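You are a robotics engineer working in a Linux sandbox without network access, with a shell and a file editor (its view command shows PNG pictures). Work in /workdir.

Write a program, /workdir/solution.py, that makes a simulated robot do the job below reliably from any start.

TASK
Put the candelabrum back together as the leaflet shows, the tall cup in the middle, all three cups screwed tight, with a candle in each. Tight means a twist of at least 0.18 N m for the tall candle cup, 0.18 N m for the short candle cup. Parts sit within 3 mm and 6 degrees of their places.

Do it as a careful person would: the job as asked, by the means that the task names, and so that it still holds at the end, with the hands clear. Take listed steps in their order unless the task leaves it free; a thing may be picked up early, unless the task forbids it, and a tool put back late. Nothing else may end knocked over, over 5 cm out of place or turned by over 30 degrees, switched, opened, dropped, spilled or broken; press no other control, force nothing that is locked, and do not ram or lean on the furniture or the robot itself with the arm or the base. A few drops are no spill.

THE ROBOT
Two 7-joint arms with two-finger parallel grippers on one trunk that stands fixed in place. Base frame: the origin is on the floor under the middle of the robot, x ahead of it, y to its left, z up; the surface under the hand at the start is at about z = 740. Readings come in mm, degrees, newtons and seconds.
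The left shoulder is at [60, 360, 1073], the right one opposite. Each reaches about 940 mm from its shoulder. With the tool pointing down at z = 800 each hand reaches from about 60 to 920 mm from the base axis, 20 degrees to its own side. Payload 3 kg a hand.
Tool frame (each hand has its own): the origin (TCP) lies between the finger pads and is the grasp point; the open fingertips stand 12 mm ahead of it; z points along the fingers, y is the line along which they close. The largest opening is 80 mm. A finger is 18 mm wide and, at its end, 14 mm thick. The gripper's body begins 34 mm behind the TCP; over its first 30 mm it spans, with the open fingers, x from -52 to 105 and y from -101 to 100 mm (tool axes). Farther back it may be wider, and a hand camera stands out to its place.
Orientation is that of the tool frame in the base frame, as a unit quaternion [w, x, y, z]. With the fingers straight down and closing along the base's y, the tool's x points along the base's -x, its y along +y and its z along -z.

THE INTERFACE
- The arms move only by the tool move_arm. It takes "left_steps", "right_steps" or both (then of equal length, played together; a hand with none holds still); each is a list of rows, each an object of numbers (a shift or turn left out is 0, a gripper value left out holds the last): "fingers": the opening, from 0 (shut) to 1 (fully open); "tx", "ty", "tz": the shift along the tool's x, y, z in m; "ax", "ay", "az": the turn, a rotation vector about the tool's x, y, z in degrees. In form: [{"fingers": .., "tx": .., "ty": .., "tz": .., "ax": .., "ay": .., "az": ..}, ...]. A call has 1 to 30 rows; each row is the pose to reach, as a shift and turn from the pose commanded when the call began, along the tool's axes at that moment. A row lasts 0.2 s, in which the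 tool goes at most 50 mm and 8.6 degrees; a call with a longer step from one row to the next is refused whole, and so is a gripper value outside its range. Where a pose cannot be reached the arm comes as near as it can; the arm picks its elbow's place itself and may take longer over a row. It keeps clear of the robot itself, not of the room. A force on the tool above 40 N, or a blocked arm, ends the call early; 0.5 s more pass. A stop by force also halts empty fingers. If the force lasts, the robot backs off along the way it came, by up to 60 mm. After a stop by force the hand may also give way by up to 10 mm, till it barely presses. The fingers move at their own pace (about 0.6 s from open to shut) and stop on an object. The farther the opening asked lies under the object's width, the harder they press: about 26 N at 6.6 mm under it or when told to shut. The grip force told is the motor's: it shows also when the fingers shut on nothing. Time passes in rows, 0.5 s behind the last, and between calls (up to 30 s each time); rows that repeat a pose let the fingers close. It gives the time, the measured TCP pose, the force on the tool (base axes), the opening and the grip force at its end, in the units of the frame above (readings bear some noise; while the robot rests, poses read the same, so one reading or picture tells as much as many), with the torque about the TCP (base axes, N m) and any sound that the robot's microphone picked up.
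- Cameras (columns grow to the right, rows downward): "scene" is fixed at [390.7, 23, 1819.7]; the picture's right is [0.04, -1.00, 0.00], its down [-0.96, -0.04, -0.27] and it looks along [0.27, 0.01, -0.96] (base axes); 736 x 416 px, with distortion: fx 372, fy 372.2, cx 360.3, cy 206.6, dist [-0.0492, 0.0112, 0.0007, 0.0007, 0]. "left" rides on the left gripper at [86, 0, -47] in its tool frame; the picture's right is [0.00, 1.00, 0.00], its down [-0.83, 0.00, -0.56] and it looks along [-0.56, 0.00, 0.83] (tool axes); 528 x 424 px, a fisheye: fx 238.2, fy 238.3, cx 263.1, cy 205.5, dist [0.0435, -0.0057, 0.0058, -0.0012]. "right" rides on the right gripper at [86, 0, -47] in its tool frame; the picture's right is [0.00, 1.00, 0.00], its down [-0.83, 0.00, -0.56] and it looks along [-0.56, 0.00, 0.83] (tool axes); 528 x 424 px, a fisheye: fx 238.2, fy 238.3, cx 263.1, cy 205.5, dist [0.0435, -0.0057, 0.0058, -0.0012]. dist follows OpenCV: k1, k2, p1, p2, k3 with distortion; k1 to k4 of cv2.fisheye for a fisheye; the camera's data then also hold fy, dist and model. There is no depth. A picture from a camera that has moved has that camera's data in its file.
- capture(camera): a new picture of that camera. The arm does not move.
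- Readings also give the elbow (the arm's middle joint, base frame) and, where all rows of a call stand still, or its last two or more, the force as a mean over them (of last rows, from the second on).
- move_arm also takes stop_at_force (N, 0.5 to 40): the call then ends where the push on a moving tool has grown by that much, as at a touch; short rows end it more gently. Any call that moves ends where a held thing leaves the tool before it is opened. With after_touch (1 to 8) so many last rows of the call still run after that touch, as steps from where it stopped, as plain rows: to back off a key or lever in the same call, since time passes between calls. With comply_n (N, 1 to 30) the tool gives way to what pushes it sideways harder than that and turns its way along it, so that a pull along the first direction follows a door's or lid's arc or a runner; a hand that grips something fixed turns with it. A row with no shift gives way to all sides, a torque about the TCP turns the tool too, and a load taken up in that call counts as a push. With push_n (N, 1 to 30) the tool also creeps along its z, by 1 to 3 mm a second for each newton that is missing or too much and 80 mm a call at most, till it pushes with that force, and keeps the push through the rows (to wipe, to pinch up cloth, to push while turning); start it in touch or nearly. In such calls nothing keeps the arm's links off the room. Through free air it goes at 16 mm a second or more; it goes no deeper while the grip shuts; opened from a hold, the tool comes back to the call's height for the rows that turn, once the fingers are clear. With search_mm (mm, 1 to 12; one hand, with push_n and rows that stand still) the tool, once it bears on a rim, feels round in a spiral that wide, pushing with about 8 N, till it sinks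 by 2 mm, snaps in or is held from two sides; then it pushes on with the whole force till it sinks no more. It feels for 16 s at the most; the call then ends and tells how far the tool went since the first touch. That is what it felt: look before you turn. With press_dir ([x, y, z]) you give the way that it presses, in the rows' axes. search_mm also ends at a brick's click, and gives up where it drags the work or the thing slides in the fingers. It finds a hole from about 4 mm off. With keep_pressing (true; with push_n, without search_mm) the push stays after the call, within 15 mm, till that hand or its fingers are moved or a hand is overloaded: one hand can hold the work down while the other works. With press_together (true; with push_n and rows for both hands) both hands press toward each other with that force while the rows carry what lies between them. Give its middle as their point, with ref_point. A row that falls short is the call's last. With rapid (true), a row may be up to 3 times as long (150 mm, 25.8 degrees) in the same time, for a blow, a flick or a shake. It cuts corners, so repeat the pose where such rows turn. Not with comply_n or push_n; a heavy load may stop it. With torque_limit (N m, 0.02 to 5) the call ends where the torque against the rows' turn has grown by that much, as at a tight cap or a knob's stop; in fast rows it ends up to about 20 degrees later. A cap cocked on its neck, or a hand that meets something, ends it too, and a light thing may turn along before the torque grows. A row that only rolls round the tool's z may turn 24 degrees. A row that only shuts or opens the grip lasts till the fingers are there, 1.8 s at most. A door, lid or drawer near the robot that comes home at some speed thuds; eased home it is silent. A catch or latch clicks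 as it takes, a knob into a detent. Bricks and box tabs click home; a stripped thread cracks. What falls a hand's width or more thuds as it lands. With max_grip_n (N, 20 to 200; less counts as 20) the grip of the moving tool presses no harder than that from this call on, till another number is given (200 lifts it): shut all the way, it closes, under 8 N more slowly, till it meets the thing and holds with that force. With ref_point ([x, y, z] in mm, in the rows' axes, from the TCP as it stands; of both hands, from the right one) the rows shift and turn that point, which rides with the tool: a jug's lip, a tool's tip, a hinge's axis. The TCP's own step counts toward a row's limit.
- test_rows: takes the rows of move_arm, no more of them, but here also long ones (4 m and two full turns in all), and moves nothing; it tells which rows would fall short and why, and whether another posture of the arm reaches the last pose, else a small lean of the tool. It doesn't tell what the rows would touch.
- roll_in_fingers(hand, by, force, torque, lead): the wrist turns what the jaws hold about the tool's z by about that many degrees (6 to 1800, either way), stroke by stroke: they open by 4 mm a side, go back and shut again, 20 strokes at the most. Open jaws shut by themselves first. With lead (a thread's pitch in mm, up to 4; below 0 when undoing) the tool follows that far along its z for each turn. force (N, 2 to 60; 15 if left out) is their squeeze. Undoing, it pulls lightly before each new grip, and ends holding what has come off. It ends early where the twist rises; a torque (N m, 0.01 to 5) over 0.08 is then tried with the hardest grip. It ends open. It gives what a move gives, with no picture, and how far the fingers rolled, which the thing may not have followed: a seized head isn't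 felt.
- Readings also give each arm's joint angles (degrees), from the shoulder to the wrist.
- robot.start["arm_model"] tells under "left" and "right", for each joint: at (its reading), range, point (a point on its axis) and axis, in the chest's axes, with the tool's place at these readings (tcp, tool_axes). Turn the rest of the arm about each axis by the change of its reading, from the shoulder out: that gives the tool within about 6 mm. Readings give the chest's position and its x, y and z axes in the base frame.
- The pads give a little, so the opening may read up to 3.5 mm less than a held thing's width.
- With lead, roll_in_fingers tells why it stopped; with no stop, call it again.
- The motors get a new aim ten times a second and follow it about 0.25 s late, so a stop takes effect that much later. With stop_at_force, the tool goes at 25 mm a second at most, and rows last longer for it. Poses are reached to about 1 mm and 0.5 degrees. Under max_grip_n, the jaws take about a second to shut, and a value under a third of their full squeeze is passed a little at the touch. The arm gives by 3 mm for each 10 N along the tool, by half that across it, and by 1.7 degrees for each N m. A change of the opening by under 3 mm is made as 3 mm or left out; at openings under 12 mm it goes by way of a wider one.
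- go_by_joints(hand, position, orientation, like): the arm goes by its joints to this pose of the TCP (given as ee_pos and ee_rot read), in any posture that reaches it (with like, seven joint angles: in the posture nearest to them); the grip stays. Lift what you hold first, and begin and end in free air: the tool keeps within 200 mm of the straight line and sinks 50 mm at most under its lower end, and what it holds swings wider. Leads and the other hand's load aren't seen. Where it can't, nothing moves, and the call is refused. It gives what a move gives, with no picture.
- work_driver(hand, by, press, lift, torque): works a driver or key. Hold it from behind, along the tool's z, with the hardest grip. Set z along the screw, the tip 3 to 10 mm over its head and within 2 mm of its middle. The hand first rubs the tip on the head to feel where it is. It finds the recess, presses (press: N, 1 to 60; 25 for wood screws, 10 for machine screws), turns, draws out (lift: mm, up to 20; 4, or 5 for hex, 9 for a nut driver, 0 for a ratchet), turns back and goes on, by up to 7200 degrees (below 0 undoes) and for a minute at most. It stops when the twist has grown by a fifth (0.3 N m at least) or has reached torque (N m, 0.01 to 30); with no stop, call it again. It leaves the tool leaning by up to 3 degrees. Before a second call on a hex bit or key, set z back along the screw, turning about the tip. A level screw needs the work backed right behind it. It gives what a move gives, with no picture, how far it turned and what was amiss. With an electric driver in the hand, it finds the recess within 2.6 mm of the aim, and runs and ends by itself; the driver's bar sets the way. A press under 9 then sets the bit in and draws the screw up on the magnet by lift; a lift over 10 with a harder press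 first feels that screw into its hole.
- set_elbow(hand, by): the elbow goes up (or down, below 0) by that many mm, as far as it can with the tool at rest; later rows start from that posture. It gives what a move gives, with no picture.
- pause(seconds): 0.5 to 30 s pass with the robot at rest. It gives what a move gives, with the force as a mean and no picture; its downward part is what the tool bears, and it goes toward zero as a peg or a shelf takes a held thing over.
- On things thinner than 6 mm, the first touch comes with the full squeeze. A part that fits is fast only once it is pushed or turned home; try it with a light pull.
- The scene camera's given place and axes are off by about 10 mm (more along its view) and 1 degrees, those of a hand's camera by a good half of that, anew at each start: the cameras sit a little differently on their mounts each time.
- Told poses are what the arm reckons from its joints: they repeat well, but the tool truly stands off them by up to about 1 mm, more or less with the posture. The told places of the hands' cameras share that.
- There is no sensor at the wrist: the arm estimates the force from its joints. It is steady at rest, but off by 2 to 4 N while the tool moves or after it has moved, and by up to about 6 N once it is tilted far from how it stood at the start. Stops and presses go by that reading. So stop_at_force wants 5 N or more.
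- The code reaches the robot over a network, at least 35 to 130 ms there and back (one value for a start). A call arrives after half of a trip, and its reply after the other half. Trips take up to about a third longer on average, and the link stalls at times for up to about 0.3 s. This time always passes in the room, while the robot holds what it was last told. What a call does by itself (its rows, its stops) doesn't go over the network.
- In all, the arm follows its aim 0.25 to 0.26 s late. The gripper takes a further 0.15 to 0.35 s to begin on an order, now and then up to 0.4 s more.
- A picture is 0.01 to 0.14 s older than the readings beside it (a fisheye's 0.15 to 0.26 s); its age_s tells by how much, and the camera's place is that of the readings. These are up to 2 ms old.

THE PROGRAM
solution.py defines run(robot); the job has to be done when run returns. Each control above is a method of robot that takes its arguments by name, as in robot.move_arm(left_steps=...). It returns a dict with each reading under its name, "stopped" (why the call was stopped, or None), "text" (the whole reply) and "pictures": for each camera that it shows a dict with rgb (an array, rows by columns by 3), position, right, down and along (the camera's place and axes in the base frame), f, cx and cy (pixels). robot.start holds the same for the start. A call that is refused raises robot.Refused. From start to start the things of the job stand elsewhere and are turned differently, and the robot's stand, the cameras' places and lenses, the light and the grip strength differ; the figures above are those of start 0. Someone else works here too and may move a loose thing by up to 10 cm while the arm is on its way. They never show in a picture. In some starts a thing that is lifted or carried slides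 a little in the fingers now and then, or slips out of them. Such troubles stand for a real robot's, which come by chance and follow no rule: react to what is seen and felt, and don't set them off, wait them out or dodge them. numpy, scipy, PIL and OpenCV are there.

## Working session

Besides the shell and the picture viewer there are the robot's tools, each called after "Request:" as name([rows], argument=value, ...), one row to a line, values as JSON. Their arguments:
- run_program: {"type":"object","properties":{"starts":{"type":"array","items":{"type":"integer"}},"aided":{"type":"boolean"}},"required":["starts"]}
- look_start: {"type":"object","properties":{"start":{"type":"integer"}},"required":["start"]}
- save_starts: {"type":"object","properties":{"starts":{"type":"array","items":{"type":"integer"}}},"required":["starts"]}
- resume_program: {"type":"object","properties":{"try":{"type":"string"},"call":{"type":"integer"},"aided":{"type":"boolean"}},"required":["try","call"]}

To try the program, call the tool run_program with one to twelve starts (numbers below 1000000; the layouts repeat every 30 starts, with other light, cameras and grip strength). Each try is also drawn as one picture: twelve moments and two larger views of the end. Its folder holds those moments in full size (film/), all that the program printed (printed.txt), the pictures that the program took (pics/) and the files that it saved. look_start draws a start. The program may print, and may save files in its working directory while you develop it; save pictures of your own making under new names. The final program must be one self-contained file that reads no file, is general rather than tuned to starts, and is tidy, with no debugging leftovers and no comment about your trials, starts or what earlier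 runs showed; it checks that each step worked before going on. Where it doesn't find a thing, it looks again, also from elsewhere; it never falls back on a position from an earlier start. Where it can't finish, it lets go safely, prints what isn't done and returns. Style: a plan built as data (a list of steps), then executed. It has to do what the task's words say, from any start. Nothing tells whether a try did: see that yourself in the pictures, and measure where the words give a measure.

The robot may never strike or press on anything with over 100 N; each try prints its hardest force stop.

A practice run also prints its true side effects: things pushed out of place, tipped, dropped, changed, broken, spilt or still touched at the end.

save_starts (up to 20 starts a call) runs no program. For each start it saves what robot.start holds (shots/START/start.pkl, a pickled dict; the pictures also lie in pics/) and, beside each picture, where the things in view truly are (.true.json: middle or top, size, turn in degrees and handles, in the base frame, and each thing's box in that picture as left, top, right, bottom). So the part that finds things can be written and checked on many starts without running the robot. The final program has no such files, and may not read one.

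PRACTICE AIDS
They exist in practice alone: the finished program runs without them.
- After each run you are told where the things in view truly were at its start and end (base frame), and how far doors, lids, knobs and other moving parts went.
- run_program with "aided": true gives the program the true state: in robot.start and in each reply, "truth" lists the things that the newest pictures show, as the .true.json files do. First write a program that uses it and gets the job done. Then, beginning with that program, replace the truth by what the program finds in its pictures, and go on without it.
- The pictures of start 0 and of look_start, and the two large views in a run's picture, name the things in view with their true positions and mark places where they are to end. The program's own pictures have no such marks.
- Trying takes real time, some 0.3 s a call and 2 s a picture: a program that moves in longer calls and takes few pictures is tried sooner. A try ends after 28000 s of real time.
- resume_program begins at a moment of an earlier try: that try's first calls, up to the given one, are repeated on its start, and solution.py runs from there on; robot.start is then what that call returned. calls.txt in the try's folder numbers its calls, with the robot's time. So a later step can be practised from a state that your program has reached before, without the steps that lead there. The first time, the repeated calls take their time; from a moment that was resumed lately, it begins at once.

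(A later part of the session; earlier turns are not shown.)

Request:
resume_program(try="032_start219", call=112)

```text
start 219: the program ran to its end; ended at 240 s after 0 calls; force stops 1, the hardest at 40 N; side effects: cand arm is still touched; picture: runs/035_start219/film.png
truly, at the start (base frame, mm): marble base middle [455.0, 275.0, 829.0], turned 23.0 degrees; bell foot middle [768.0, 39.0, 750.0], turned 98.0 degrees; fluted stem middle [596.0, 350.0, 760.0], turned 120.0 degrees; ruby glass ball middle [501.0, 409.0, 754.0], turned -165.0 degrees; beaded collar middle [682.0, 6.0, 745.0], turned 170.0 degrees; cross arm middle [770.0, 426.0, 753.0], turned -80.0 degrees; spool neck middle [467.0, 475.0, 749.0], turned -38.0 degrees; drip pan middle [677.0, 133.0, 745.0], turned -47.0 degrees; dinner candle middle [589.0, 249.0, 773.0], turned 19.0 degrees; drip pan middle [433.0, 80.0, 745.0], turned 81.0 degrees; dinner candle middle [536.0, 43.0, 773.0], turned 178.0 degrees; drip pan middle [577.0, -152.0, 745.0], turned -117.0 degrees; dinner candle middle [786.0, -219.0, 773.0], turned -135.0 degrees; tall candle cup middle [707.0, 269.0, 755.0], turned -86.0 degrees; short candle cup middle [542.0, 130.0, 758.0], turned -102.0 degrees; short candle cup middle [649.0, -68.0, 758.0], turned 165.0 degrees
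truly, at the end (base frame, mm): marble base middle [455.0, 275.0, 829.0], turned 23.0 degrees; bell foot middle [455.0, 275.0, 785.0], turned 101.0 degrees; fluted stem middle [455.0, 275.0, 815.0], turned 121.0 degrees; ruby glass ball middle [455.0, 275.0, 849.0], turned -167.0 degrees; beaded collar middle [454.0, 275.0, 868.0], turned 173.0 degrees; cross arm middle [454.0, 275.0, 887.0], turned -102.0 degrees; spool neck middle [467.0, 475.0, 749.0], turned -38.0 degrees; drip pan middle [677.0, 133.0, 745.0], turned -47.0 degrees; dinner candle middle [589.0, 249.0, 773.0], turned 19.0 degrees; drip pan middle [433.0, 80.0, 745.0], turned 81.0 degrees; dinner candle middle [536.0, 43.0, 773.0], turned 178.0 degrees; drip pan middle [577.0, -152.0, 745.0], turned -117.0 degrees; dinner candle middle [786.0, -219.0, 773.0], turned -135.0 degrees; tall candle cup middle [707.0, 269.0, 755.0], turned -86.0 degrees; short candle cup middle [542.0, 130.0, 758.0], turned -102.0 degrees; short candle cup middle [649.0, -68.0, 758.0], turned 165.0 degrees
stopped in row 3 (left hand): it sank and bears again, or is held from two sides; the commanded pose is now the measured one
{'t': 240.5, 'left_ee_pos': [454.4, 274.6, 887.8], 'left_ft_force': [1.0, -0.3, 0.3], 'left_gripper_width': 29.0}
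```

Request:
resume_program(try="032_start219", call=220)

```text
start 219: the program ran to its end; ended at 407 s after 0 calls; force stops 0; side effects: cand cup0 on the floor; picture: runs/036_start219/film.png
truly, at the start (base frame, mm): marble base middle [455.0, 275.0, 829.0], turned 23.0 degrees; bell foot middle [768.0, 39.0, 750.0], turned 98.0 degrees; fluted stem middle [596.0, 350.0, 760.0], turned 120.0 degrees; ruby glass ball middle [501.0, 409.0, 754.0], turned -165.0 degrees; beaded collar middle [682.0, 6.0, 745.0], turned 170.0 degrees; cross arm middle [770.0, 426.0, 753.0], turned -80.0 degrees; spool neck middle [467.0, 475.0, 749.0], turned -38.0 degrees; drip pan middle [677.0, 133.0, 745.0], turned -47.0 degrees; dinner candle middle [589.0, 249.0, 773.0], turned 19.0 degrees; drip pan middle [433.0, 80.0, 745.0], turned 81.0 degrees; dinner candle middle [536.0, 43.0, 773.0], turned 178.0 degrees; drip pan middle [577.0, -152.0, 745.0], turned -117.0 degrees; dinner candle middle [786.0, -219.0, 773.0], turned -135.0 degrees; tall candle cup middle [707.0, 269.0, 755.0], turned -86.0 degrees; short candle cup middle [542.0, 130.0, 758.0], turned -102.0 degrees; short candle cup middle [649.0, -68.0, 758.0], turned 165.0 degrees
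truly, at the end (base frame, mm): marble base middle [455.0, 275.0, 829.0], turned 23.0 degrees; bell foot middle [455.0, 275.0, 785.0], turned 101.0 degrees; fluted stem middle [455.0, 275.0, 815.0], turned 121.0 degrees; ruby glass ball middle [455.0, 275.0, 849.0], turned -167.0 degrees; beaded collar middle [455.0, 275.0, 868.0], turned 173.0 degrees; cross arm middle [454.0, 275.0, 886.0], turned -102.0 degrees; spool neck middle [455.0, 274.0, 894.0], turned -36.0 degrees; drip pan middle [677.0, 133.0, 745.0], turned -47.0 degrees; dinner candle middle [589.0, 249.0, 773.0], turned 19.0 degrees; dinner candle middle [536.0, 43.0, 773.0], turned 178.0 degrees; drip pan middle [577.0, -152.0, 745.0], turned -117.0 degrees; dinner candle middle [786.0, -219.0, 773.0], turned -135.0 degrees; tall candle cup middle [105.0, 523.0, 15.0], turned -95.0 degrees; short candle cup middle [542.0, 130.0, 758.0], turned -102.0 degrees; short candle cup middle [649.0, -68.0, 758.0], turned 165.0 degrees; candle holder block middle [773.0, -112.0, 751.0], turned -100.0 degrees
None
{'t': 406.7, 'left_ee_pos': [645.7, 91.2, 755.3], 'left_ft_force': [-0.5, -0.3, 0.4], 'left_gripper_width': 62.9}
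```

```bash
cd /workdir && cp /tmp/solution_032.py solution.py && md5sum solution.py
```

```text
69e4a36db30915d83016f1785ffb8d6b  solution.py
```

```bash
cd /workdir && ls runs/036_start219 runs/036_start219/pics runs/036_start219/film | head -120 | tr '\n' ' '; echo; python - <<'E'
a=[l.split() for l in open('runs/032_start219/calls.txt')]
b=[l.split() for l in open('runs/036_start219/calls.txt')]
print(len(b))
for i in range(1,len(b)):
    try:
        da=float(a[i][1])-float(a[i-1][1]); db=float(b[i][1])-float(b[i-1][1])
    except Exception as e:
        print(b[i]); continue
    if abs(da-db)>0.45: print(a[i][0],a[i][3],'orig %.1f replay %.1f'%(da,db),'t',a[i][1],b[i][1])
E
```

```text
runs/036_start219: calls.txt film film.png printed.txt solution.py  runs/036_start219/film: 00_233s.png 01_250s.png 02_263s.png 03_279s.png 04_294s.png 05_313s.png 06_313s.png 07_330s.png 08_348s.png 09_367s.png 10_387s.png 11_407s.png 
220
169 move_arm orig 1.7 replay 1.2 t 343.4 343.2
185 roll_in_fingers orig 54.6 replay 3.6 t 418.5 366.7
192 roll_in_fingers orig 40.6 replay 3.6 t 465.4 376.4ls: cannot access 'runs/036_start219/pics': No such file or directory
```

View /workdir/runs/036_start219/film.png

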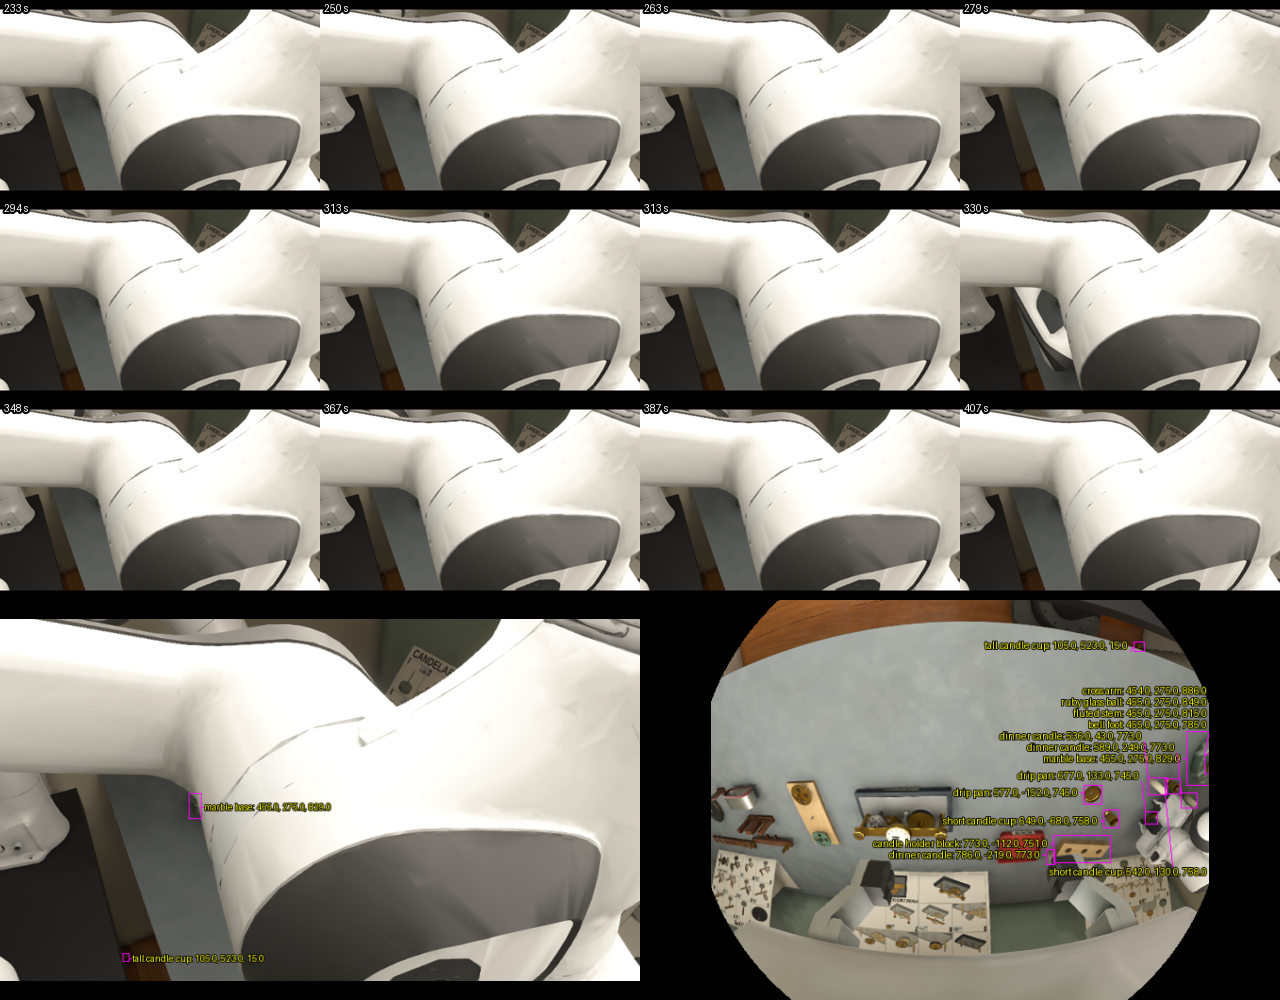

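```bash
cd /workdir && cat > solution.py <<'E'
def run(robot):
    print(robot.start.get("stopped"))
    print({k: robot.start[k] for k in ("t", "left_ee_pos", "left_ft_force", "left_gripper_width")})
E
```

```text
(no output)
```

Request:
resume_program(try="032_start219", call=95)

```text
start 219: the program ran to its end; ended at 202 s after 0 calls; force stops 1, the hardest at 40 N; side effects: cand collar is still touched; picture: runs/037_start219/film.png
truly, at the start (base frame, mm): marble base middle [455.0, 275.0, 829.0], turned 23.0 degrees; bell foot middle [768.0, 39.0, 750.0], turned 98.0 degrees; fluted stem middle [596.0, 350.0, 760.0], turned 120.0 degrees; ruby glass ball middle [501.0, 409.0, 754.0], turned -165.0 degrees; beaded collar middle [682.0, 6.0, 745.0], turned 170.0 degrees; cross arm middle [770.0, 426.0, 753.0], turned -80.0 degrees; spool neck middle [467.0, 475.0, 749.0], turned -38.0 degrees; drip pan middle [677.0, 133.0, 745.0], turned -47.0 degrees; dinner candle middle [589.0, 249.0, 773.0], turned 19.0 degrees; drip pan middle [433.0, 80.0, 745.0], turned 81.0 degrees; dinner candle middle [536.0, 43.0, 773.0], turned 178.0 degrees; drip pan middle [577.0, -152.0, 745.0], turned -117.0 degrees; dinner candle middle [786.0, -219.0, 773.0], turned -135.0 degrees; tall candle cup middle [707.0, 269.0, 755.0], turned -86.0 degrees; short candle cup middle [542.0, 130.0, 758.0], turned -102.0 degrees; short candle cup middle [649.0, -68.0, 758.0], turned 165.0 degrees
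truly, at the end (base frame, mm): marble base middle [455.0, 275.0, 829.0], turned 23.0 degrees; bell foot middle [455.0, 275.0, 785.0], turned 101.0 degrees; fluted stem middle [455.0, 275.0, 815.0], turned 121.0 degrees; ruby glass ball middle [455.0, 275.0, 849.0], turned -167.0 degrees; beaded collar middle [455.0, 275.0, 876.0], turned 173.0 degrees; cross arm middle [770.0, 426.0, 753.0], turned -80.0 degrees; spool neck middle [467.0, 475.0, 749.0], turned -38.0 degrees; drip pan middle [677.0, 133.0, 745.0], turned -47.0 degrees; dinner candle middle [589.0, 249.0, 773.0], turned 19.0 degrees; drip pan middle [433.0, 80.0, 745.0], turned 81.0 degrees; dinner candle middle [536.0, 43.0, 773.0], turned 178.0 degrees; drip pan middle [577.0, -152.0, 745.0], turned -117.0 degrees; dinner candle middle [786.0, -219.0, 773.0], turned -135.0 degrees; tall candle cup middle [707.0, 269.0, 755.0], turned -86.0 degrees; short candle cup middle [542.0, 130.0, 758.0], turned -102.0 degrees; short candle cup middle [649.0, -68.0, 758.0], turned 165.0 degrees
stopped in row 3 (left hand): the force on the tool passed its limit at 40 N (the readings are from after the stop); the commanded pose is now the measured one
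{'t': 202.3, 'left_ee_pos': [455.4, 274.4, 884.6], 'left_ft_force': [-0.1, -0.6, 1.3], 'left_gripper_width': 34.8}
```

Request:
resume_program(try="032_start219", call=110)

```text
start 219: the program ran to its end; ended at 232 s after 0 calls; force stops 1, the hardest at 40 N; side effects: cand arm is still touched; picture: runs/038_start219/film.png
truly, at the start (base frame, mm): marble base middle [455.0, 275.0, 829.0], turned 23.0 degrees; bell foot middle [768.0, 39.0, 750.0], turned 98.0 degrees; fluted stem middle [596.0, 350.0, 760.0], turned 120.0 degrees; ruby glass ball middle [501.0, 409.0, 754.0], turned -165.0 degrees; beaded collar middle [682.0, 6.0, 745.0], turned 170.0 degrees; cross arm middle [770.0, 426.0, 753.0], turned -80.0 degrees; spool neck middle [467.0, 475.0, 749.0], turned -38.0 degrees; drip pan middle [677.0, 133.0, 745.0], turned -47.0 degrees; dinner candle middle [589.0, 249.0, 773.0], turned 19.0 degrees; drip pan middle [433.0, 80.0, 745.0], turned 81.0 degrees; dinner candle middle [536.0, 43.0, 773.0], turned 178.0 degrees; drip pan middle [577.0, -152.0, 745.0], turned -117.0 degrees; dinner candle middle [786.0, -219.0, 773.0], turned -135.0 degrees; tall candle cup middle [707.0, 269.0, 755.0], turned -86.0 degrees; short candle cup middle [542.0, 130.0, 758.0], turned -102.0 degrees; short candle cup middle [649.0, -68.0, 758.0], turned 165.0 degrees
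truly, at the end (base frame, mm): marble base middle [455.0, 275.0, 829.0], turned 23.0 degrees; bell foot middle [455.0, 275.0, 785.0], turned 101.0 degrees; fluted stem middle [455.0, 275.0, 815.0], turned 121.0 degrees; ruby glass ball middle [455.0, 275.0, 849.0], turned -167.0 degrees; beaded collar middle [455.0, 275.0, 868.0], turned 173.0 degrees; cross arm middle [455.0, 274.0, 917.0], turned -102.0 degrees; spool neck middle [467.0, 475.0, 749.0], turned -38.0 degrees; drip pan middle [677.0, 133.0, 745.0], turned -47.0 degrees; dinner candle middle [589.0, 249.0, 773.0], turned 19.0 degrees; drip pan middle [433.0, 80.0, 745.0], turned 81.0 degrees; dinner candle middle [536.0, 43.0, 773.0], turned 178.0 degrees; drip pan middle [577.0, -152.0, 745.0], turned -117.0 degrees; dinner candle middle [786.0, -219.0, 773.0], turned -135.0 degrees; tall candle cup middle [707.0, 269.0, 755.0], turned -86.0 degrees; short candle cup middle [542.0, 130.0, 758.0], turned -102.0 degrees; short candle cup middle [649.0, -68.0, 758.0], turned 165.0 degrees
stopped in row 3 (left hand): it sank and bears again, or is held from two sides; the commanded pose is now the measured one
{'t': 232.5, 'left_ee_pos': [455.5, 274.3, 918.5], 'left_ft_force': [-0.1, -1.7, -1.8], 'left_gripper_width': 29.0}
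```

```bash
cd /workdir && cp /tmp/solution_032.py solution.py && md5sum solution.py
```

```text
69e4a36db30915d83016f1785ffb8d6b  solution.py
```

```bash
cd /workdir && md5sum solution.py /tmp/solution_032.py && wc -l solution.py && grep -n -E "truth|open\(|pickle|spy|imwrite" solution.py; ls runs | grep -E "start(23[1-9]|24[0-2])$"
```

```text
69e4a36db30915d83016f1785ffb8d6b  solution.py
69e4a36db30915d83016f1785ffb8d6b  /tmp/solution_032.py
2108 solution.py
```

Request:
run_program(starts=[231,232,233,234,235,236,237,238,239,240], aided=false)

```text
start 231: the program ran to its end; ended at 1102 s after 444 calls; force stops 0; side effects: none; picture: runs/039_start231/film.png
truly, at the start (base frame, mm): marble base middle [653.0, 172.0, 829.0], turned 172.0 degrees; bell foot middle [497.0, 413.0, 750.0], turned 64.0 degrees; fluted stem middle [783.0, 521.0, 760.0], turned 10.0 degrees; ruby glass ball middle [356.0, 448.0, 754.0], turned 67.0 degrees; beaded collar middle [846.0, 192.0, 745.0], turned -56.0 degrees; cross arm middle [742.0, 354.0, 753.0], turned -49.0 degrees; spool neck middle [609.0, 395.0, 749.0], turned -40.0 degrees; drip pan middle [376.0, 107.0, 745.0], turned 25.0 degrees; dinner candle middle [880.0, 60.0, 773.0], turned -157.0 degrees; drip pan middle [521.0, 177.0, 745.0], turned -89.0 degrees; dinner candle middle [661.0, 42.0, 773.0], turned -6.0 degrees; drip pan middle [498.0, 55.0, 745.0], turned 165.0 degrees; dinner candle middle [912.0, -81.0, 773.0], turned -165.0 degrees; tall candle cup middle [773.0, 115.0, 755.0], turned 176.0 degrees; short candle cup middle [711.0, 11.0, 758.0], turned 153.0 degrees; short candle cup middle [704.0, -81.0, 758.0], turned -6.0 degrees
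truly, at the end (base frame, mm): marble base middle [655.0, 172.0, 829.0], turned 169.0 degrees; bell foot middle [654.0, 172.0, 785.0], turned 58.0 degrees; fluted stem middle [655.0, 172.0, 815.0], turned 11.0 degrees; ruby glass ball middle [655.0, 172.0, 849.0], turned 62.0 degrees; beaded collar middle [655.0, 172.0, 868.0], turned -61.0 degrees; cross arm middle [655.0, 172.0, 886.0], turned 25.0 degrees; spool neck middle [655.0, 172.0, 894.0], turned -30.0 degrees; drip pan middle [732.0, 207.0, 890.0], turned -98.0 degrees; dinner candle middle [732.0, 208.0, 939.0], turned -118.0 degrees; drip pan middle [654.0, 172.0, 908.0], turned -79.0 degrees; dinner candle middle [578.0, 137.0, 939.0], turned -11.0 degrees; drip pan middle [578.0, 137.0, 890.0], turned -109.0 degrees; dinner candle middle [654.0, 172.0, 966.0], turned -19.0 degrees; tall candle cup middle [655.0, 172.0, 929.0], turned 165.0 degrees; short candle cup middle [732.0, 208.0, 907.0], turned 158.0 degrees; short candle cup middle [577.0, 137.0, 907.0], turned -15.0 degrees
The candelabrum is put together.

start 232: the program ran to its end; ended at 1318 s after 577 calls; force stops 0; side effects: none; picture: runs/039_start232/film.png
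truly, at the start (base frame, mm): marble base middle [616.0, 249.0, 829.0], turned 7.0 degrees; bell foot middle [663.0, 559.0, 750.0], turned 22.0 degrees; fluted stem middle [653.0, 432.0, 760.0], turned -127.0 degrees; ruby glass ball middle [610.0, 371.0, 754.0], turned -50.0 degrees; beaded collar middle [745.0, 365.0, 745.0], turned 81.0 degrees; cross arm middle [808.0, 412.0, 753.0], turned -90.0 degrees; spool neck middle [463.0, 211.0, 749.0], turned -27.0 degrees; drip pan middle [482.0, 96.0, 745.0], turned 1.0 degrees; dinner candle middle [604.0, 42.0, 773.0], turned -1.0 degrees; drip pan middle [617.0, 113.0, 745.0], turned -2.0 degrees; dinner candle middle [512.0, -105.0, 773.0], turned -2.0 degrees; drip pan middle [794.0, 243.0, 745.0], turned -9.0 degrees; dinner candle middle [598.0, -140.0, 773.0], turned -44.0 degrees; tall candle cup middle [834.0, 160.0, 755.0], turned -172.0 degrees; short candle cup middle [656.0, -31.0, 758.0], turned 77.0 degrees; short candle cup middle [681.0, -104.0, 758.0], turned -40.0 degrees
truly, at the end (base frame, mm): marble base middle [614.0, 248.0, 829.0], turned 6.0 degrees; bell foot middle [615.0, 249.0, 785.0], turned 24.0 degrees; fluted stem middle [614.0, 248.0, 815.0], turned -140.0 degrees; ruby glass ball middle [615.0, 248.0, 849.0], turned -64.0 degrees; beaded collar middle [615.0, 248.0, 868.0], turned 89.0 degrees; cross arm middle [615.0, 248.0, 886.0], turned -132.0 degrees; spool neck middle [614.0, 248.0, 894.0], turned 35.0 degrees; drip pan middle [672.0, 312.0, 890.0], turned -7.0 degrees; dinner candle middle [559.0, 186.0, 939.0], turned 1.0 degrees; drip pan middle [615.0, 248.0, 908.0], turned -30.0 degrees; dinner candle middle [672.0, 312.0, 939.0], turned 0.0 degrees; drip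 pan middle [559.0, 185.0, 890.0], turned 3.0 degrees; dinner candle middle [615.0, 249.0, 966.0], turned -45.0 degrees; tall candle cup middle [614.0, 248.0, 929.0], turned -148.0 degrees; short candle cup middle [672.0, 312.0, 907.0], turned 66.0 degrees; short candle cup middle [558.0, 185.0, 907.0], turned -56.0 degrees
Trying again: the beaded collar slipped out of the fingers.
Trying again: the short candle cup doesn't come tight.
The candelabrum is put together.

start 233: the program ran to its end; ended at 950 s after 388 calls; force stops 0; side effects: none; picture: runs/039_start233/film.png
truly, at the start (base frame, mm): marble base middle [597.0, 231.0, 829.0], turned -88.0 degrees; bell foot middle [766.0, 232.0, 750.0], turned 132.0 degrees; fluted stem middle [542.0, 374.0, 760.0], turned -35.0 degrees; ruby glass ball middle [476.0, 466.0, 754.0], turned 97.0 degrees; beaded collar middle [577.0, 461.0, 745.0], turned 102.0 degrees; cross arm middle [741.0, 437.0, 753.0], turned 170.0 degrees; spool neck middle [825.0, 366.0, 749.0], turned -119.0 degrees; drip pan middle [607.0, 56.0, 745.0], turned 140.0 degrees; dinner candle middle [472.0, 130.0, 773.0], turned 20.0 degrees; drip pan middle [560.0, -102.0, 745.0], turned 57.0 degrees; dinner candle middle [469.0, -157.0, 773.0], turned -85.0 degrees; drip pan middle [451.0, -49.0, 745.0], turned 101.0 degrees; dinner candle middle [534.0, -163.0, 773.0], turned 83.0 degrees; tall candle cup middle [695.0, 121.0, 755.0], turned 163.0 degrees; short candle cup middle [772.0, 106.0, 758.0], turned -177.0 degrees; short candle cup middle [842.0, -210.0, 758.0], turned 110.0 degrees
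truly, at the end (base frame, mm): marble base middle [597.0, 231.0, 829.0], turned -89.0 degrees; bell foot middle [597.0, 231.0, 785.0], turned 133.0 degrees; fluted stem middle [597.0, 231.0, 815.0], turned -35.0 degrees; ruby glass ball middle [597.0, 231.0, 849.0], turned 97.0 degrees; beaded collar middle [597.0, 231.0, 868.0], turned 98.0 degrees; cross arm middle [597.0, 231.0, 886.0], turned -105.0 degrees; spool neck middle [597.0, 231.0, 894.0], turned -60.0 degrees; drip pan middle [597.0, 231.0, 908.0], turned 140.0 degrees; dinner candle middle [574.0, 149.0, 939.0], turned 19.0 degrees; drip pan middle [620.0, 314.0, 890.0], turned 71.0 degrees; dinner candle middle [598.0, 231.0, 966.0], turned -85.0 degrees; drip pan middle [575.0, 149.0, 890.0], turned -98.0 degrees; dinner candle middle [619.0, 313.0, 939.0], turned 82.0 degrees; tall candle cup middle [597.0, 231.0, 929.0], turned -171.0 degrees; short candle cup middle [620.0, 313.0, 907.0], turned 164.0 degrees; short candle cup middle [575.0, 149.0, 907.0], turned 119.0 degrees
The candelabrum is put together.

start 234: the program ran to its end; ended at 975 s after 405 calls; force stops 0; side effects: none; picture: runs/039_start234/film.png
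truly, at the start (base frame, mm): marble base middle [721.0, 166.0, 829.0], turned -102.0 degrees; bell foot middle [570.0, 273.0, 750.0], turned -38.0 degrees; fluted stem middle [513.0, 513.0, 760.0], turned 21.0 degrees; ruby glass ball middle [571.0, 417.0, 754.0], turned -39.0 degrees; beaded collar middle [608.0, 498.0, 745.0], turned 44.0 degrees; cross arm middle [777.0, 435.0, 753.0], turned -88.0 degrees; spool neck middle [394.0, 236.0, 749.0], turned -47.0 degrees; drip pan middle [594.0, 37.0, 745.0], turned 96.0 degrees; dinner candle middle [593.0, 117.0, 773.0], turned 176.0 degrees; drip pan middle [423.0, -58.0, 745.0], turned -126.0 degrees; dinner candle middle [603.0, -21.0, 773.0], turned 14.0 degrees; drip pan middle [487.0, -159.0, 745.0], turned 10.0 degrees; dinner candle middle [655.0, 48.0, 773.0], turned 173.0 degrees; tall candle cup middle [456.0, 148.0, 755.0], turned 177.0 degrees; short candle cup middle [453.0, 224.0, 758.0], turned -173.0 degrees; short candle cup middle [562.0, -99.0, 758.0], turned -9.0 degrees
truly, at the end (base frame, mm): marble base middle [720.0, 165.0, 829.0], turned -102.0 degrees; bell foot middle [720.0, 165.0, 785.0], turned -40.0 degrees; fluted stem middle [720.0, 165.0, 815.0], turned 10.0 degrees; ruby glass ball middle [721.0, 165.0, 849.0], turned -28.0 degrees; beaded collar middle [720.0, 165.0, 868.0], turned 42.0 degrees; cross arm middle [721.0, 166.0, 886.0], turned -93.0 degrees; spool neck middle [721.0, 165.0, 894.0], turned 11.0 degrees; drip pan middle [720.0, 166.0, 908.0], turned 94.0 degrees; dinner candle middle [725.0, 251.0, 939.0], turned 174.0 degrees; drip pan middle [716.0, 81.0, 890.0], turned -113.0 degrees; dinner candle middle [720.0, 165.0, 966.0], turned 10.0 degrees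; drip pan middle [724.0, 251.0, 890.0], turned -97.0 degrees; dinner candle middle [717.0, 80.0, 939.0], turned 173.0 degrees; tall candle cup middle [720.0, 165.0, 929.0], turned 15.0 degrees; short candle cup middle [725.0, 251.0, 907.0], turned 165.0 degrees; short candle cup middle [717.0, 81.0, 907.0], turned -31.0 degrees
Trying again: the ruby glass ball isn't where it was.
The candelabrum is put together.

start 235: the program ran to its end; ended at 959 s after 403 calls; force stops 0; side effects: none; picture: runs/039_start235/film.png
truly, at the start (base frame, mm): marble base middle [830.0, 111.0, 829.0], turned -105.0 degrees; bell foot middle [599.0, 431.0, 750.0], turned -175.0 degrees; fluted stem middle [876.0, 490.0, 760.0], turned -93.0 degrees; ruby glass ball middle [687.0, 337.0, 754.0], turned -175.0 degrees; beaded collar middle [768.0, 274.0, 745.0], turned 92.0 degrees; cross arm middle [555.0, 286.0, 753.0], turned 105.0 degrees; spool neck middle [768.0, 421.0, 749.0], turned -32.0 degrees; drip pan middle [515.0, 120.0, 745.0], turned -26.0 degrees; dinner candle middle [637.0, 137.0, 773.0], turned 118.0 degrees; drip pan middle [681.0, 218.0, 745.0], turned 126.0 degrees; dinner candle middle [532.0, -127.0, 773.0], turned -79.0 degrees; drip pan middle [661.0, -101.0, 745.0], turned -46.0 degrees; dinner candle middle [658.0, -224.0, 773.0], turned 71.0 degrees; tall candle cup middle [621.0, -25.0, 755.0], turned 31.0 degrees; short candle cup middle [643.0, 73.0, 758.0], turned -11.0 degrees; short candle cup middle [758.0, -170.0, 758.0], turned -35.0 degrees
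truly, at the end (base frame, mm): marble base middle [772.0, 108.0, 829.0], turned -105.0 degrees; bell foot middle [771.0, 108.0, 785.0], turned 179.0 degrees; fluted stem middle [771.0, 108.0, 815.0], turned -99.0 degrees; ruby glass ball middle [771.0, 108.0, 849.0], turned 179.0 degrees; beaded collar middle [771.0, 109.0, 868.0], turned 82.0 degrees; cross arm middle [772.0, 109.0, 886.0], turned 69.0 degrees; spool neck middle [772.0, 109.0, 894.0], turned -54.0 degrees; drip pan middle [802.0, 188.0, 890.0], turned -139.0 degrees; dinner candle middle [741.0, 29.0, 939.0], turned 112.0 degrees; drip pan middle [772.0, 109.0, 908.0], turned 118.0 degrees; dinner candle middle [803.0, 187.0, 939.0], turned -85.0 degrees; drip pan middle [741.0, 30.0, 890.0], turned -40.0 degrees; dinner candle middle [771.0, 108.0, 966.0], turned 80.0 degrees; tall candle cup middle [772.0, 108.0, 929.0], turned 8.0 degrees; short candle cup middle [803.0, 188.0, 907.0], turned -48.0 degrees; short candle cup middle [741.0, 29.0, 907.0], turned -26.0 degrees
Trying again: the beaded collar isn't where it was.
The candelabrum is put together.

start 236: the program ran to its end; ended at 1060 s after 432 calls; force stops 0; side effects: none; picture: runs/039_start236/film.png
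truly, at the start (base frame, mm): marble base middle [602.0, 358.0, 829.0], turned 60.0 degrees; bell foot middle [880.0, 382.0, 750.0], turned -167.0 degrees; fluted stem middle [799.0, 358.0, 760.0], turned 8.0 degrees; ruby glass ball middle [682.0, 176.0, 754.0], turned -174.0 degrees; beaded collar middle [655.0, 42.0, 745.0], turned 106.0 degrees; cross arm middle [838.0, 474.0, 753.0], turned 176.0 degrees; spool neck middle [800.0, 215.0, 749.0], turned 49.0 degrees; drip pan middle [562.0, 2.0, 745.0], turned 108.0 degrees; dinner candle middle [729.0, -71.0, 773.0], turned 66.0 degrees; drip pan middle [733.0, -7.0, 745.0], turned 153.0 degrees; dinner candle middle [767.0, 175.0, 773.0], turned 94.0 degrees; drip pan middle [557.0, -150.0, 745.0], turned 10.0 degrees; dinner candle middle [780.0, -129.0, 773.0], turned 44.0 degrees; tall candle cup middle [871.0, 138.0, 755.0], turned 171.0 degrees; short candle cup middle [729.0, 94.0, 758.0], turned -164.0 degrees; short candle cup middle [640.0, -259.0, 758.0], turned 20.0 degrees
truly, at the end (base frame, mm): marble base middle [601.0, 358.0, 829.0], turned 60.0 degrees; bell foot middle [601.0, 358.0, 785.0], turned -167.0 degrees; fluted stem middle [601.0, 358.0, 815.0], turned 6.0 degrees; ruby glass ball middle [602.0, 359.0, 849.0], turned -174.0 degrees; beaded collar middle [602.0, 358.0, 868.0], turned 105.0 degrees; cross arm middle [602.0, 359.0, 886.0], turned -92.0 degrees; drip pan middle [601.0, 358.0, 908.0], turned 106.0 degrees; dinner candle middle [604.0, 443.0, 939.0], turned 64.0 degrees; drip pan middle [598.0, 274.0, 890.0], turned 153.0 degrees; dinner candle middle [599.0, 274.0, 939.0], turned 92.0 degrees; drip pan middle [605.0, 444.0, 890.0], turned -112.0 degrees; dinner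 candle middle [601.0, 358.0, 966.0], turned 57.0 degrees; tall candle cup middle [601.0, 358.0, 929.0], turned -41.0 degrees; short candle cup middle [604.0, 443.0, 907.0], turned 175.0 degrees; short candle cup middle [599.0, 274.0, 907.0], turned 75.0 degrees; knurled nut middle [710.0, -522.0, 832.0], turned -90.0 degrees
The candelabrum is put together.

start 237: the program ran to its end; ended at 1035 s after 436 calls; force stops 0; side effects: none; picture: runs/039_start237/film.png
truly, at the start (base frame, mm): marble base middle [392.0, 207.0, 829.0], turned 6.0 degrees; bell foot middle [773.0, 170.0, 750.0], turned -92.0 degrees; fluted stem middle [626.0, 53.0, 760.0], turned 177.0 degrees; ruby glass ball middle [545.0, 419.0, 754.0], turned -52.0 degrees; beaded collar middle [738.0, 321.0, 745.0], turned -124.0 degrees; cross arm middle [643.0, 399.0, 753.0], turned -95.0 degrees; spool neck middle [571.0, 557.0, 749.0], turned 16.0 degrees; drip pan middle [524.0, 76.0, 745.0], turned -143.0 degrees; dinner candle middle [707.0, 139.0, 773.0], turned -21.0 degrees; drip pan middle [571.0, -147.0, 745.0], turned 12.0 degrees; dinner candle middle [567.0, 274.0, 773.0], turned -171.0 degrees; drip pan middle [644.0, -55.0, 745.0], turned 117.0 degrees; dinner candle middle [877.0, -40.0, 773.0], turned 154.0 degrees; tall candle cup middle [662.0, 123.0, 755.0], turned 92.0 degrees; short candle cup middle [719.0, 237.0, 758.0], turned 113.0 degrees; short candle cup middle [570.0, -38.0, 758.0], turned 130.0 degrees
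truly, at the end (base frame, mm): marble base middle [390.0, 208.0, 829.0], turned 5.0 degrees; bell foot middle [390.0, 208.0, 785.0], turned -103.0 degrees; fluted stem middle [390.0, 207.0, 815.0], turned 167.0 degrees; ruby glass ball middle [390.0, 208.0, 849.0], turned -63.0 degrees; beaded collar middle [390.0, 208.0, 868.0], turned -135.0 degrees; cross arm middle [390.0, 208.0, 886.0], turned -118.0 degrees; spool neck middle [390.0, 207.0, 894.0], turned 19.0 degrees; drip pan middle [390.0, 208.0, 908.0], turned -156.0 degrees; dinner candle middle [429.0, 283.0, 939.0], turned -19.0 degrees; drip pan middle [429.0, 284.0, 890.0], turned -100.0 degrees; dinner candle middle [350.0, 132.0, 939.0], turned -169.0 degrees; drip pan middle [350.0, 133.0, 890.0], turned -165.0 degrees; dinner candle middle [390.0, 207.0, 966.0], turned 126.0 degrees; tall candle cup middle [390.0, 208.0, 929.0], turned -41.0 degrees; short candle cup middle [350.0, 133.0, 907.0], turned 98.0 degrees; short candle cup middle [430.0, 283.0, 907.0], turned 113.0 degrees
The candelabrum is put together.

start 238: the program ran to its end; ended at 787 s after 306 calls; force stops 0; side effects: none; picture: runs/039_start238/film.png
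truly, at the start (base frame, mm): marble base middle [610.0, 265.0, 829.0], turned -90.0 degrees; bell foot middle [612.0, 399.0, 750.0], turned 35.0 degrees; fluted stem middle [777.0, 307.0, 760.0], turned -9.0 degrees; ruby glass ball middle [483.0, 309.0, 754.0], turned -158.0 degrees; beaded collar middle [452.0, 181.0, 745.0], turned -36.0 degrees; cross arm middle [664.0, 566.0, 753.0], turned -22.0 degrees; spool neck middle [495.0, 468.0, 749.0], turned 81.0 degrees; drip pan middle [616.0, 108.0, 745.0], turned 136.0 degrees; dinner candle middle [718.0, 321.0, 773.0], turned 170.0 degrees; drip pan middle [669.0, -38.0, 745.0], turned 70.0 degrees; dinner candle middle [841.0, 14.0, 773.0], turned -35.0 degrees; drip pan middle [501.0, 46.0, 745.0], turned -86.0 degrees; dinner candle middle [488.0, -37.0, 773.0], turned 151.0 degrees; tall candle cup middle [744.0, 242.0, 755.0], turned -114.0 degrees; short candle cup middle [774.0, 166.0, 758.0], turned -147.0 degrees; short candle cup middle [606.0, -23.0, 758.0], turned 90.0 degrees
truly, at the end (base frame, mm): marble base middle [610.0, 265.0, 829.0], turned -90.0 degrees; bell foot middle [610.0, 265.0, 785.0], turned 40.0 degrees; fluted stem middle [610.0, 265.0, 815.0], turned -19.0 degrees; ruby glass ball middle [610.0, 265.0, 849.0], turned -169.0 degrees; beaded collar middle [610.0, 266.0, 868.0], turned -17.0 degrees; cross arm middle [610.0, 265.0, 886.0], turned 81.0 degrees; spool neck middle [462.0, 158.0, 750.0], turned -30.0 degrees; drip pan middle [616.0, 108.0, 745.0], turned 136.0 degrees; dinner candle middle [718.0, 321.0, 773.0], turned 170.0 degrees; drip pan middle [669.0, -38.0, 745.0], turned 70.0 degrees; dinner candle middle [841.0, 14.0, 773.0], turned -35.0 degrees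; drip pan middle [501.0, 46.0, 745.0], turned -86.0 degrees; dinner candle middle [488.0, -37.0, 773.0], turned 151.0 degrees; tall candle cup middle [744.0, 242.0, 755.0], turned -114.0 degrees; short candle cup middle [774.0, 166.0, 758.0], turned -147.0 degrees; short candle cup middle [606.0, -23.0, 758.0], turned 90.0 degrees
Trying again: the beaded collar slipped out of the fingers.
Trying again: the spool neck slipped out of the fingers.
Trying again: the spool neck lies otherwise than it seemed to.
Trying again: the spool neck lies otherwise than it seemed to.
Trying again: the spool neck lies otherwise than it seemed to.
Trying again: the spool neck lies otherwise than it seemed to.
Trying again: the spool neck lies otherwise than it seemed to.
Trying again: the spool neck lies otherwise than it seemed to.
Gave up: it went wrong too often. Not done: put the spool neck (middle); put the drip pan (middle); put the tall candle cup (middle); tighten the tall candle cup (middle); put the drip pan (side); put the drip pan (side); put the short candle cup (side); tighten the short candle cup (side); put the short candle cup (side); tighten the short candle cup (side); put the candle (side); put the candle (side); put the candle (middle).

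start 239: the program ran to its end; ended at 1025 s after 422 calls; force stops 0; side effects: none; picture: runs/039_start239/film.png
truly, at the start (base frame, mm): marble base middle [578.0, 169.0, 829.0], turned -83.0 degrees; bell foot middle [746.0, 208.0, 750.0], turned -176.0 degrees; fluted stem middle [435.0, 249.0, 760.0], turned 161.0 degrees; ruby glass ball middle [584.0, 376.0, 754.0], turned -148.0 degrees; beaded collar middle [565.0, 50.0, 745.0], turned 167.0 degrees; cross arm middle [769.0, 414.0, 753.0], turned 117.0 degrees; spool neck middle [806.0, 84.0, 749.0], turned 77.0 degrees; drip pan middle [517.0, -137.0, 745.0], turned -35.0 degrees; dinner candle middle [671.0, 34.0, 773.0], turned 101.0 degrees; drip pan middle [655.0, -23.0, 745.0], turned -10.0 degrees; dinner candle middle [624.0, -136.0, 773.0], turned -164.0 degrees; drip pan middle [472.0, -248.0, 745.0], turned -83.0 degrees; dinner candle middle [821.0, -1.0, 773.0], turned 103.0 degrees; tall candle cup middle [737.0, 112.0, 755.0], turned 73.0 degrees; short candle cup middle [727.0, 35.0, 758.0], turned 70.0 degrees; short candle cup middle [913.0, -134.0, 758.0], turned 160.0 degrees
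truly, at the end (base frame, mm): marble base middle [580.0, 171.0, 829.0], turned -84.0 degrees; bell foot middle [580.0, 171.0, 785.0], turned -167.0 degrees; fluted stem middle [580.0, 171.0, 815.0], turned 169.0 degrees; ruby glass ball middle [580.0, 171.0, 849.0], turned -140.0 degrees; beaded collar middle [580.0, 171.0, 868.0], turned 175.0 degrees; cross arm middle [580.0, 171.0, 886.0], turned -142.0 degrees; spool neck middle [580.0, 171.0, 894.0], turned 115.0 degrees; drip pan middle [514.0, 119.0, 890.0], turned 21.0 degrees; dinner candle middle [514.0, 119.0, 939.0], turned 94.0 degrees; drip pan middle [580.0, 171.0, 908.0], turned -47.0 degrees; dinner candle middle [580.0, 171.0, 966.0], turned -153.0 degrees; drip pan middle [648.0, 223.0, 890.0], turned 165.0 degrees; dinner candle middle [646.0, 224.0, 939.0], turned 113.0 degrees; tall candle cup middle [580.0, 171.0, 929.0], turned -74.0 degrees; short candle cup middle [647.0, 223.0, 907.0], turned 76.0 degrees; short candle cup middle [513.0, 119.0, 907.0], turned -42.0 degrees
Trying again: the tall candle cup isn't where it was.
Trying again: the drip pan isn't where it was.
Trying again: the drip pan doesn't look as expected.
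The candelabrum is put together.

start 240: the program ran to its end; ended at 983 s after 410 calls; force stops 0; side effects: none; picture: runs/039_start240/film.png
truly, at the start (base frame, mm): marble base middle [529.0, 154.0, 829.0], turned -101.0 degrees; bell foot middle [536.0, 308.0, 750.0], turned -102.0 degrees; fluted stem middle [433.0, 300.0, 760.0], turned 19.0 degrees; ruby glass ball middle [597.0, 389.0, 754.0], turned 13.0 degrees; beaded collar middle [797.0, 141.0, 745.0], turned 75.0 degrees; cross arm middle [769.0, 448.0, 753.0], turned 54.0 degrees; spool neck middle [657.0, 98.0, 749.0], turned 124.0 degrees; drip pan middle [641.0, 26.0, 745.0], turned -176.0 degrees; dinner candle middle [642.0, -32.0, 773.0], turned -163.0 degrees; drip pan middle [807.0, 51.0, 745.0], turned 31.0 degrees; dinner candle middle [592.0, -122.0, 773.0], turned -100.0 degrees; drip pan middle [558.0, -25.0, 745.0], turned -67.0 degrees; dinner candle middle [889.0, -207.0, 773.0], turned -148.0 degrees; tall candle cup middle [700.0, 219.0, 755.0], turned -158.0 degrees; short candle cup middle [733.0, 61.0, 758.0], turned -122.0 degrees; short candle cup middle [623.0, -181.0, 758.0], turned -133.0 degrees
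truly, at the end (base frame, mm): marble base middle [527.0, 156.0, 829.0], turned -103.0 degrees; bell foot middle [527.0, 156.0, 785.0], turned -114.0 degrees; fluted stem middle [527.0, 156.0, 815.0], turned 7.0 degrees; ruby glass ball middle [527.0, 156.0, 849.0], turned 1.0 degrees; beaded collar middle [526.0, 156.0, 868.0], turned 64.0 degrees; cross arm middle [527.0, 156.0, 886.0], turned 63.0 degrees; spool neck middle [527.0, 156.0, 894.0], turned 142.0 degrees; drip pan middle [527.0, 156.0, 908.0], turned 172.0 degrees; dinner candle middle [488.0, 80.0, 939.0], turned -162.0 degrees; drip pan middle [566.0, 231.0, 890.0], turned -102.0 degrees; dinner candle middle [566.0, 232.0, 939.0], turned -99.0 degrees; drip pan middle [487.0, 81.0, 890.0], turned -3.0 degrees; dinner candle middle [528.0, 156.0, 966.0], turned -142.0 degrees; tall candle cup middle [527.0, 156.0, 929.0], turned 158.0 degrees; short candle cup middle [566.0, 231.0, 907.0], turned 173.0 degrees; short candle cup middle [488.0, 80.0, 907.0], turned -149.0 degrees
Trying again: the short candle cup isn't where it was.
Trying again: the short candle cup isn't where it was.
Trying again: the short candle cup isn't where it was.
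Trying again: the marble base has shifted.
The candelabrum is put together.
```

```bash
cd /workdir && ls runs/039_start238/pics | grep png | tail -42 | tr '\n' ' '; cat > /tmp/m39.py <<'E'
import glob, cv2, numpy as np
fs=sorted(glob.glob('/workdir/runs/039_start238/pics/*left*.png'))
fs=fs[-36:]
ims=[]
for f in fs[:24]:
    im=cv2.imread(f)[60:330,114:414]; im=cv2.resize(im,(250,225))
    cv2.putText(im,f.split("/")[-1][:3],(4,14),0,0.5,(0,255,255),1); ims.append(im)
cv2.imwrite('/tmp/m39.png',np.vstack([np.hstack(ims[i:i+6]) for i in range(0,24,6)]))
E
python /tmp/m39.py; echo; grep -n roll_in runs/039_start232/calls.txt | tr '\n' ';'
```

```text
113_left.png 120_left.png 123_left.png 125_left.png 131_left.png 138_left.png 140_left.png 142_left.png 152_left.png 155_left.png 157_left.png 162_left.png 174_right.png 176_right.png 183_left.png 185_left.png 192_left.png 204_right.png 206_right.png 213_left.png 215_left.png 222_left.png 234_right.png 236_right.png 243_left.png 245_left.png 251_left.png 264_right.png 266_right.png 272_left.png 274_left.png 281_left.png 293_right.png 295_right.png 302_left.png 304_left.png 310_left.png 322_right.png 324_right.png 331_left.png 333_left.png 339_left.png 
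198:198 491.9 s roll_in_fingers;205:205 537.1 s roll_in_fingers;276:276 692.1 s roll_in_fingers;283:283 737.1 s roll_in_fingers;326:326 841.9 s roll_in_fingers;333:333 886.9 s roll_in_fingers;362:362 939.1 s roll_in_fingers;391:391 993.4 s roll_in_fingers;420:420 1047.3 s roll_in_fingers;449:449 1101.0 s roll_in_fingers;479:479 1155.4 s roll_in_fingers;508:508 1210.2 s roll_in_fingers;
```

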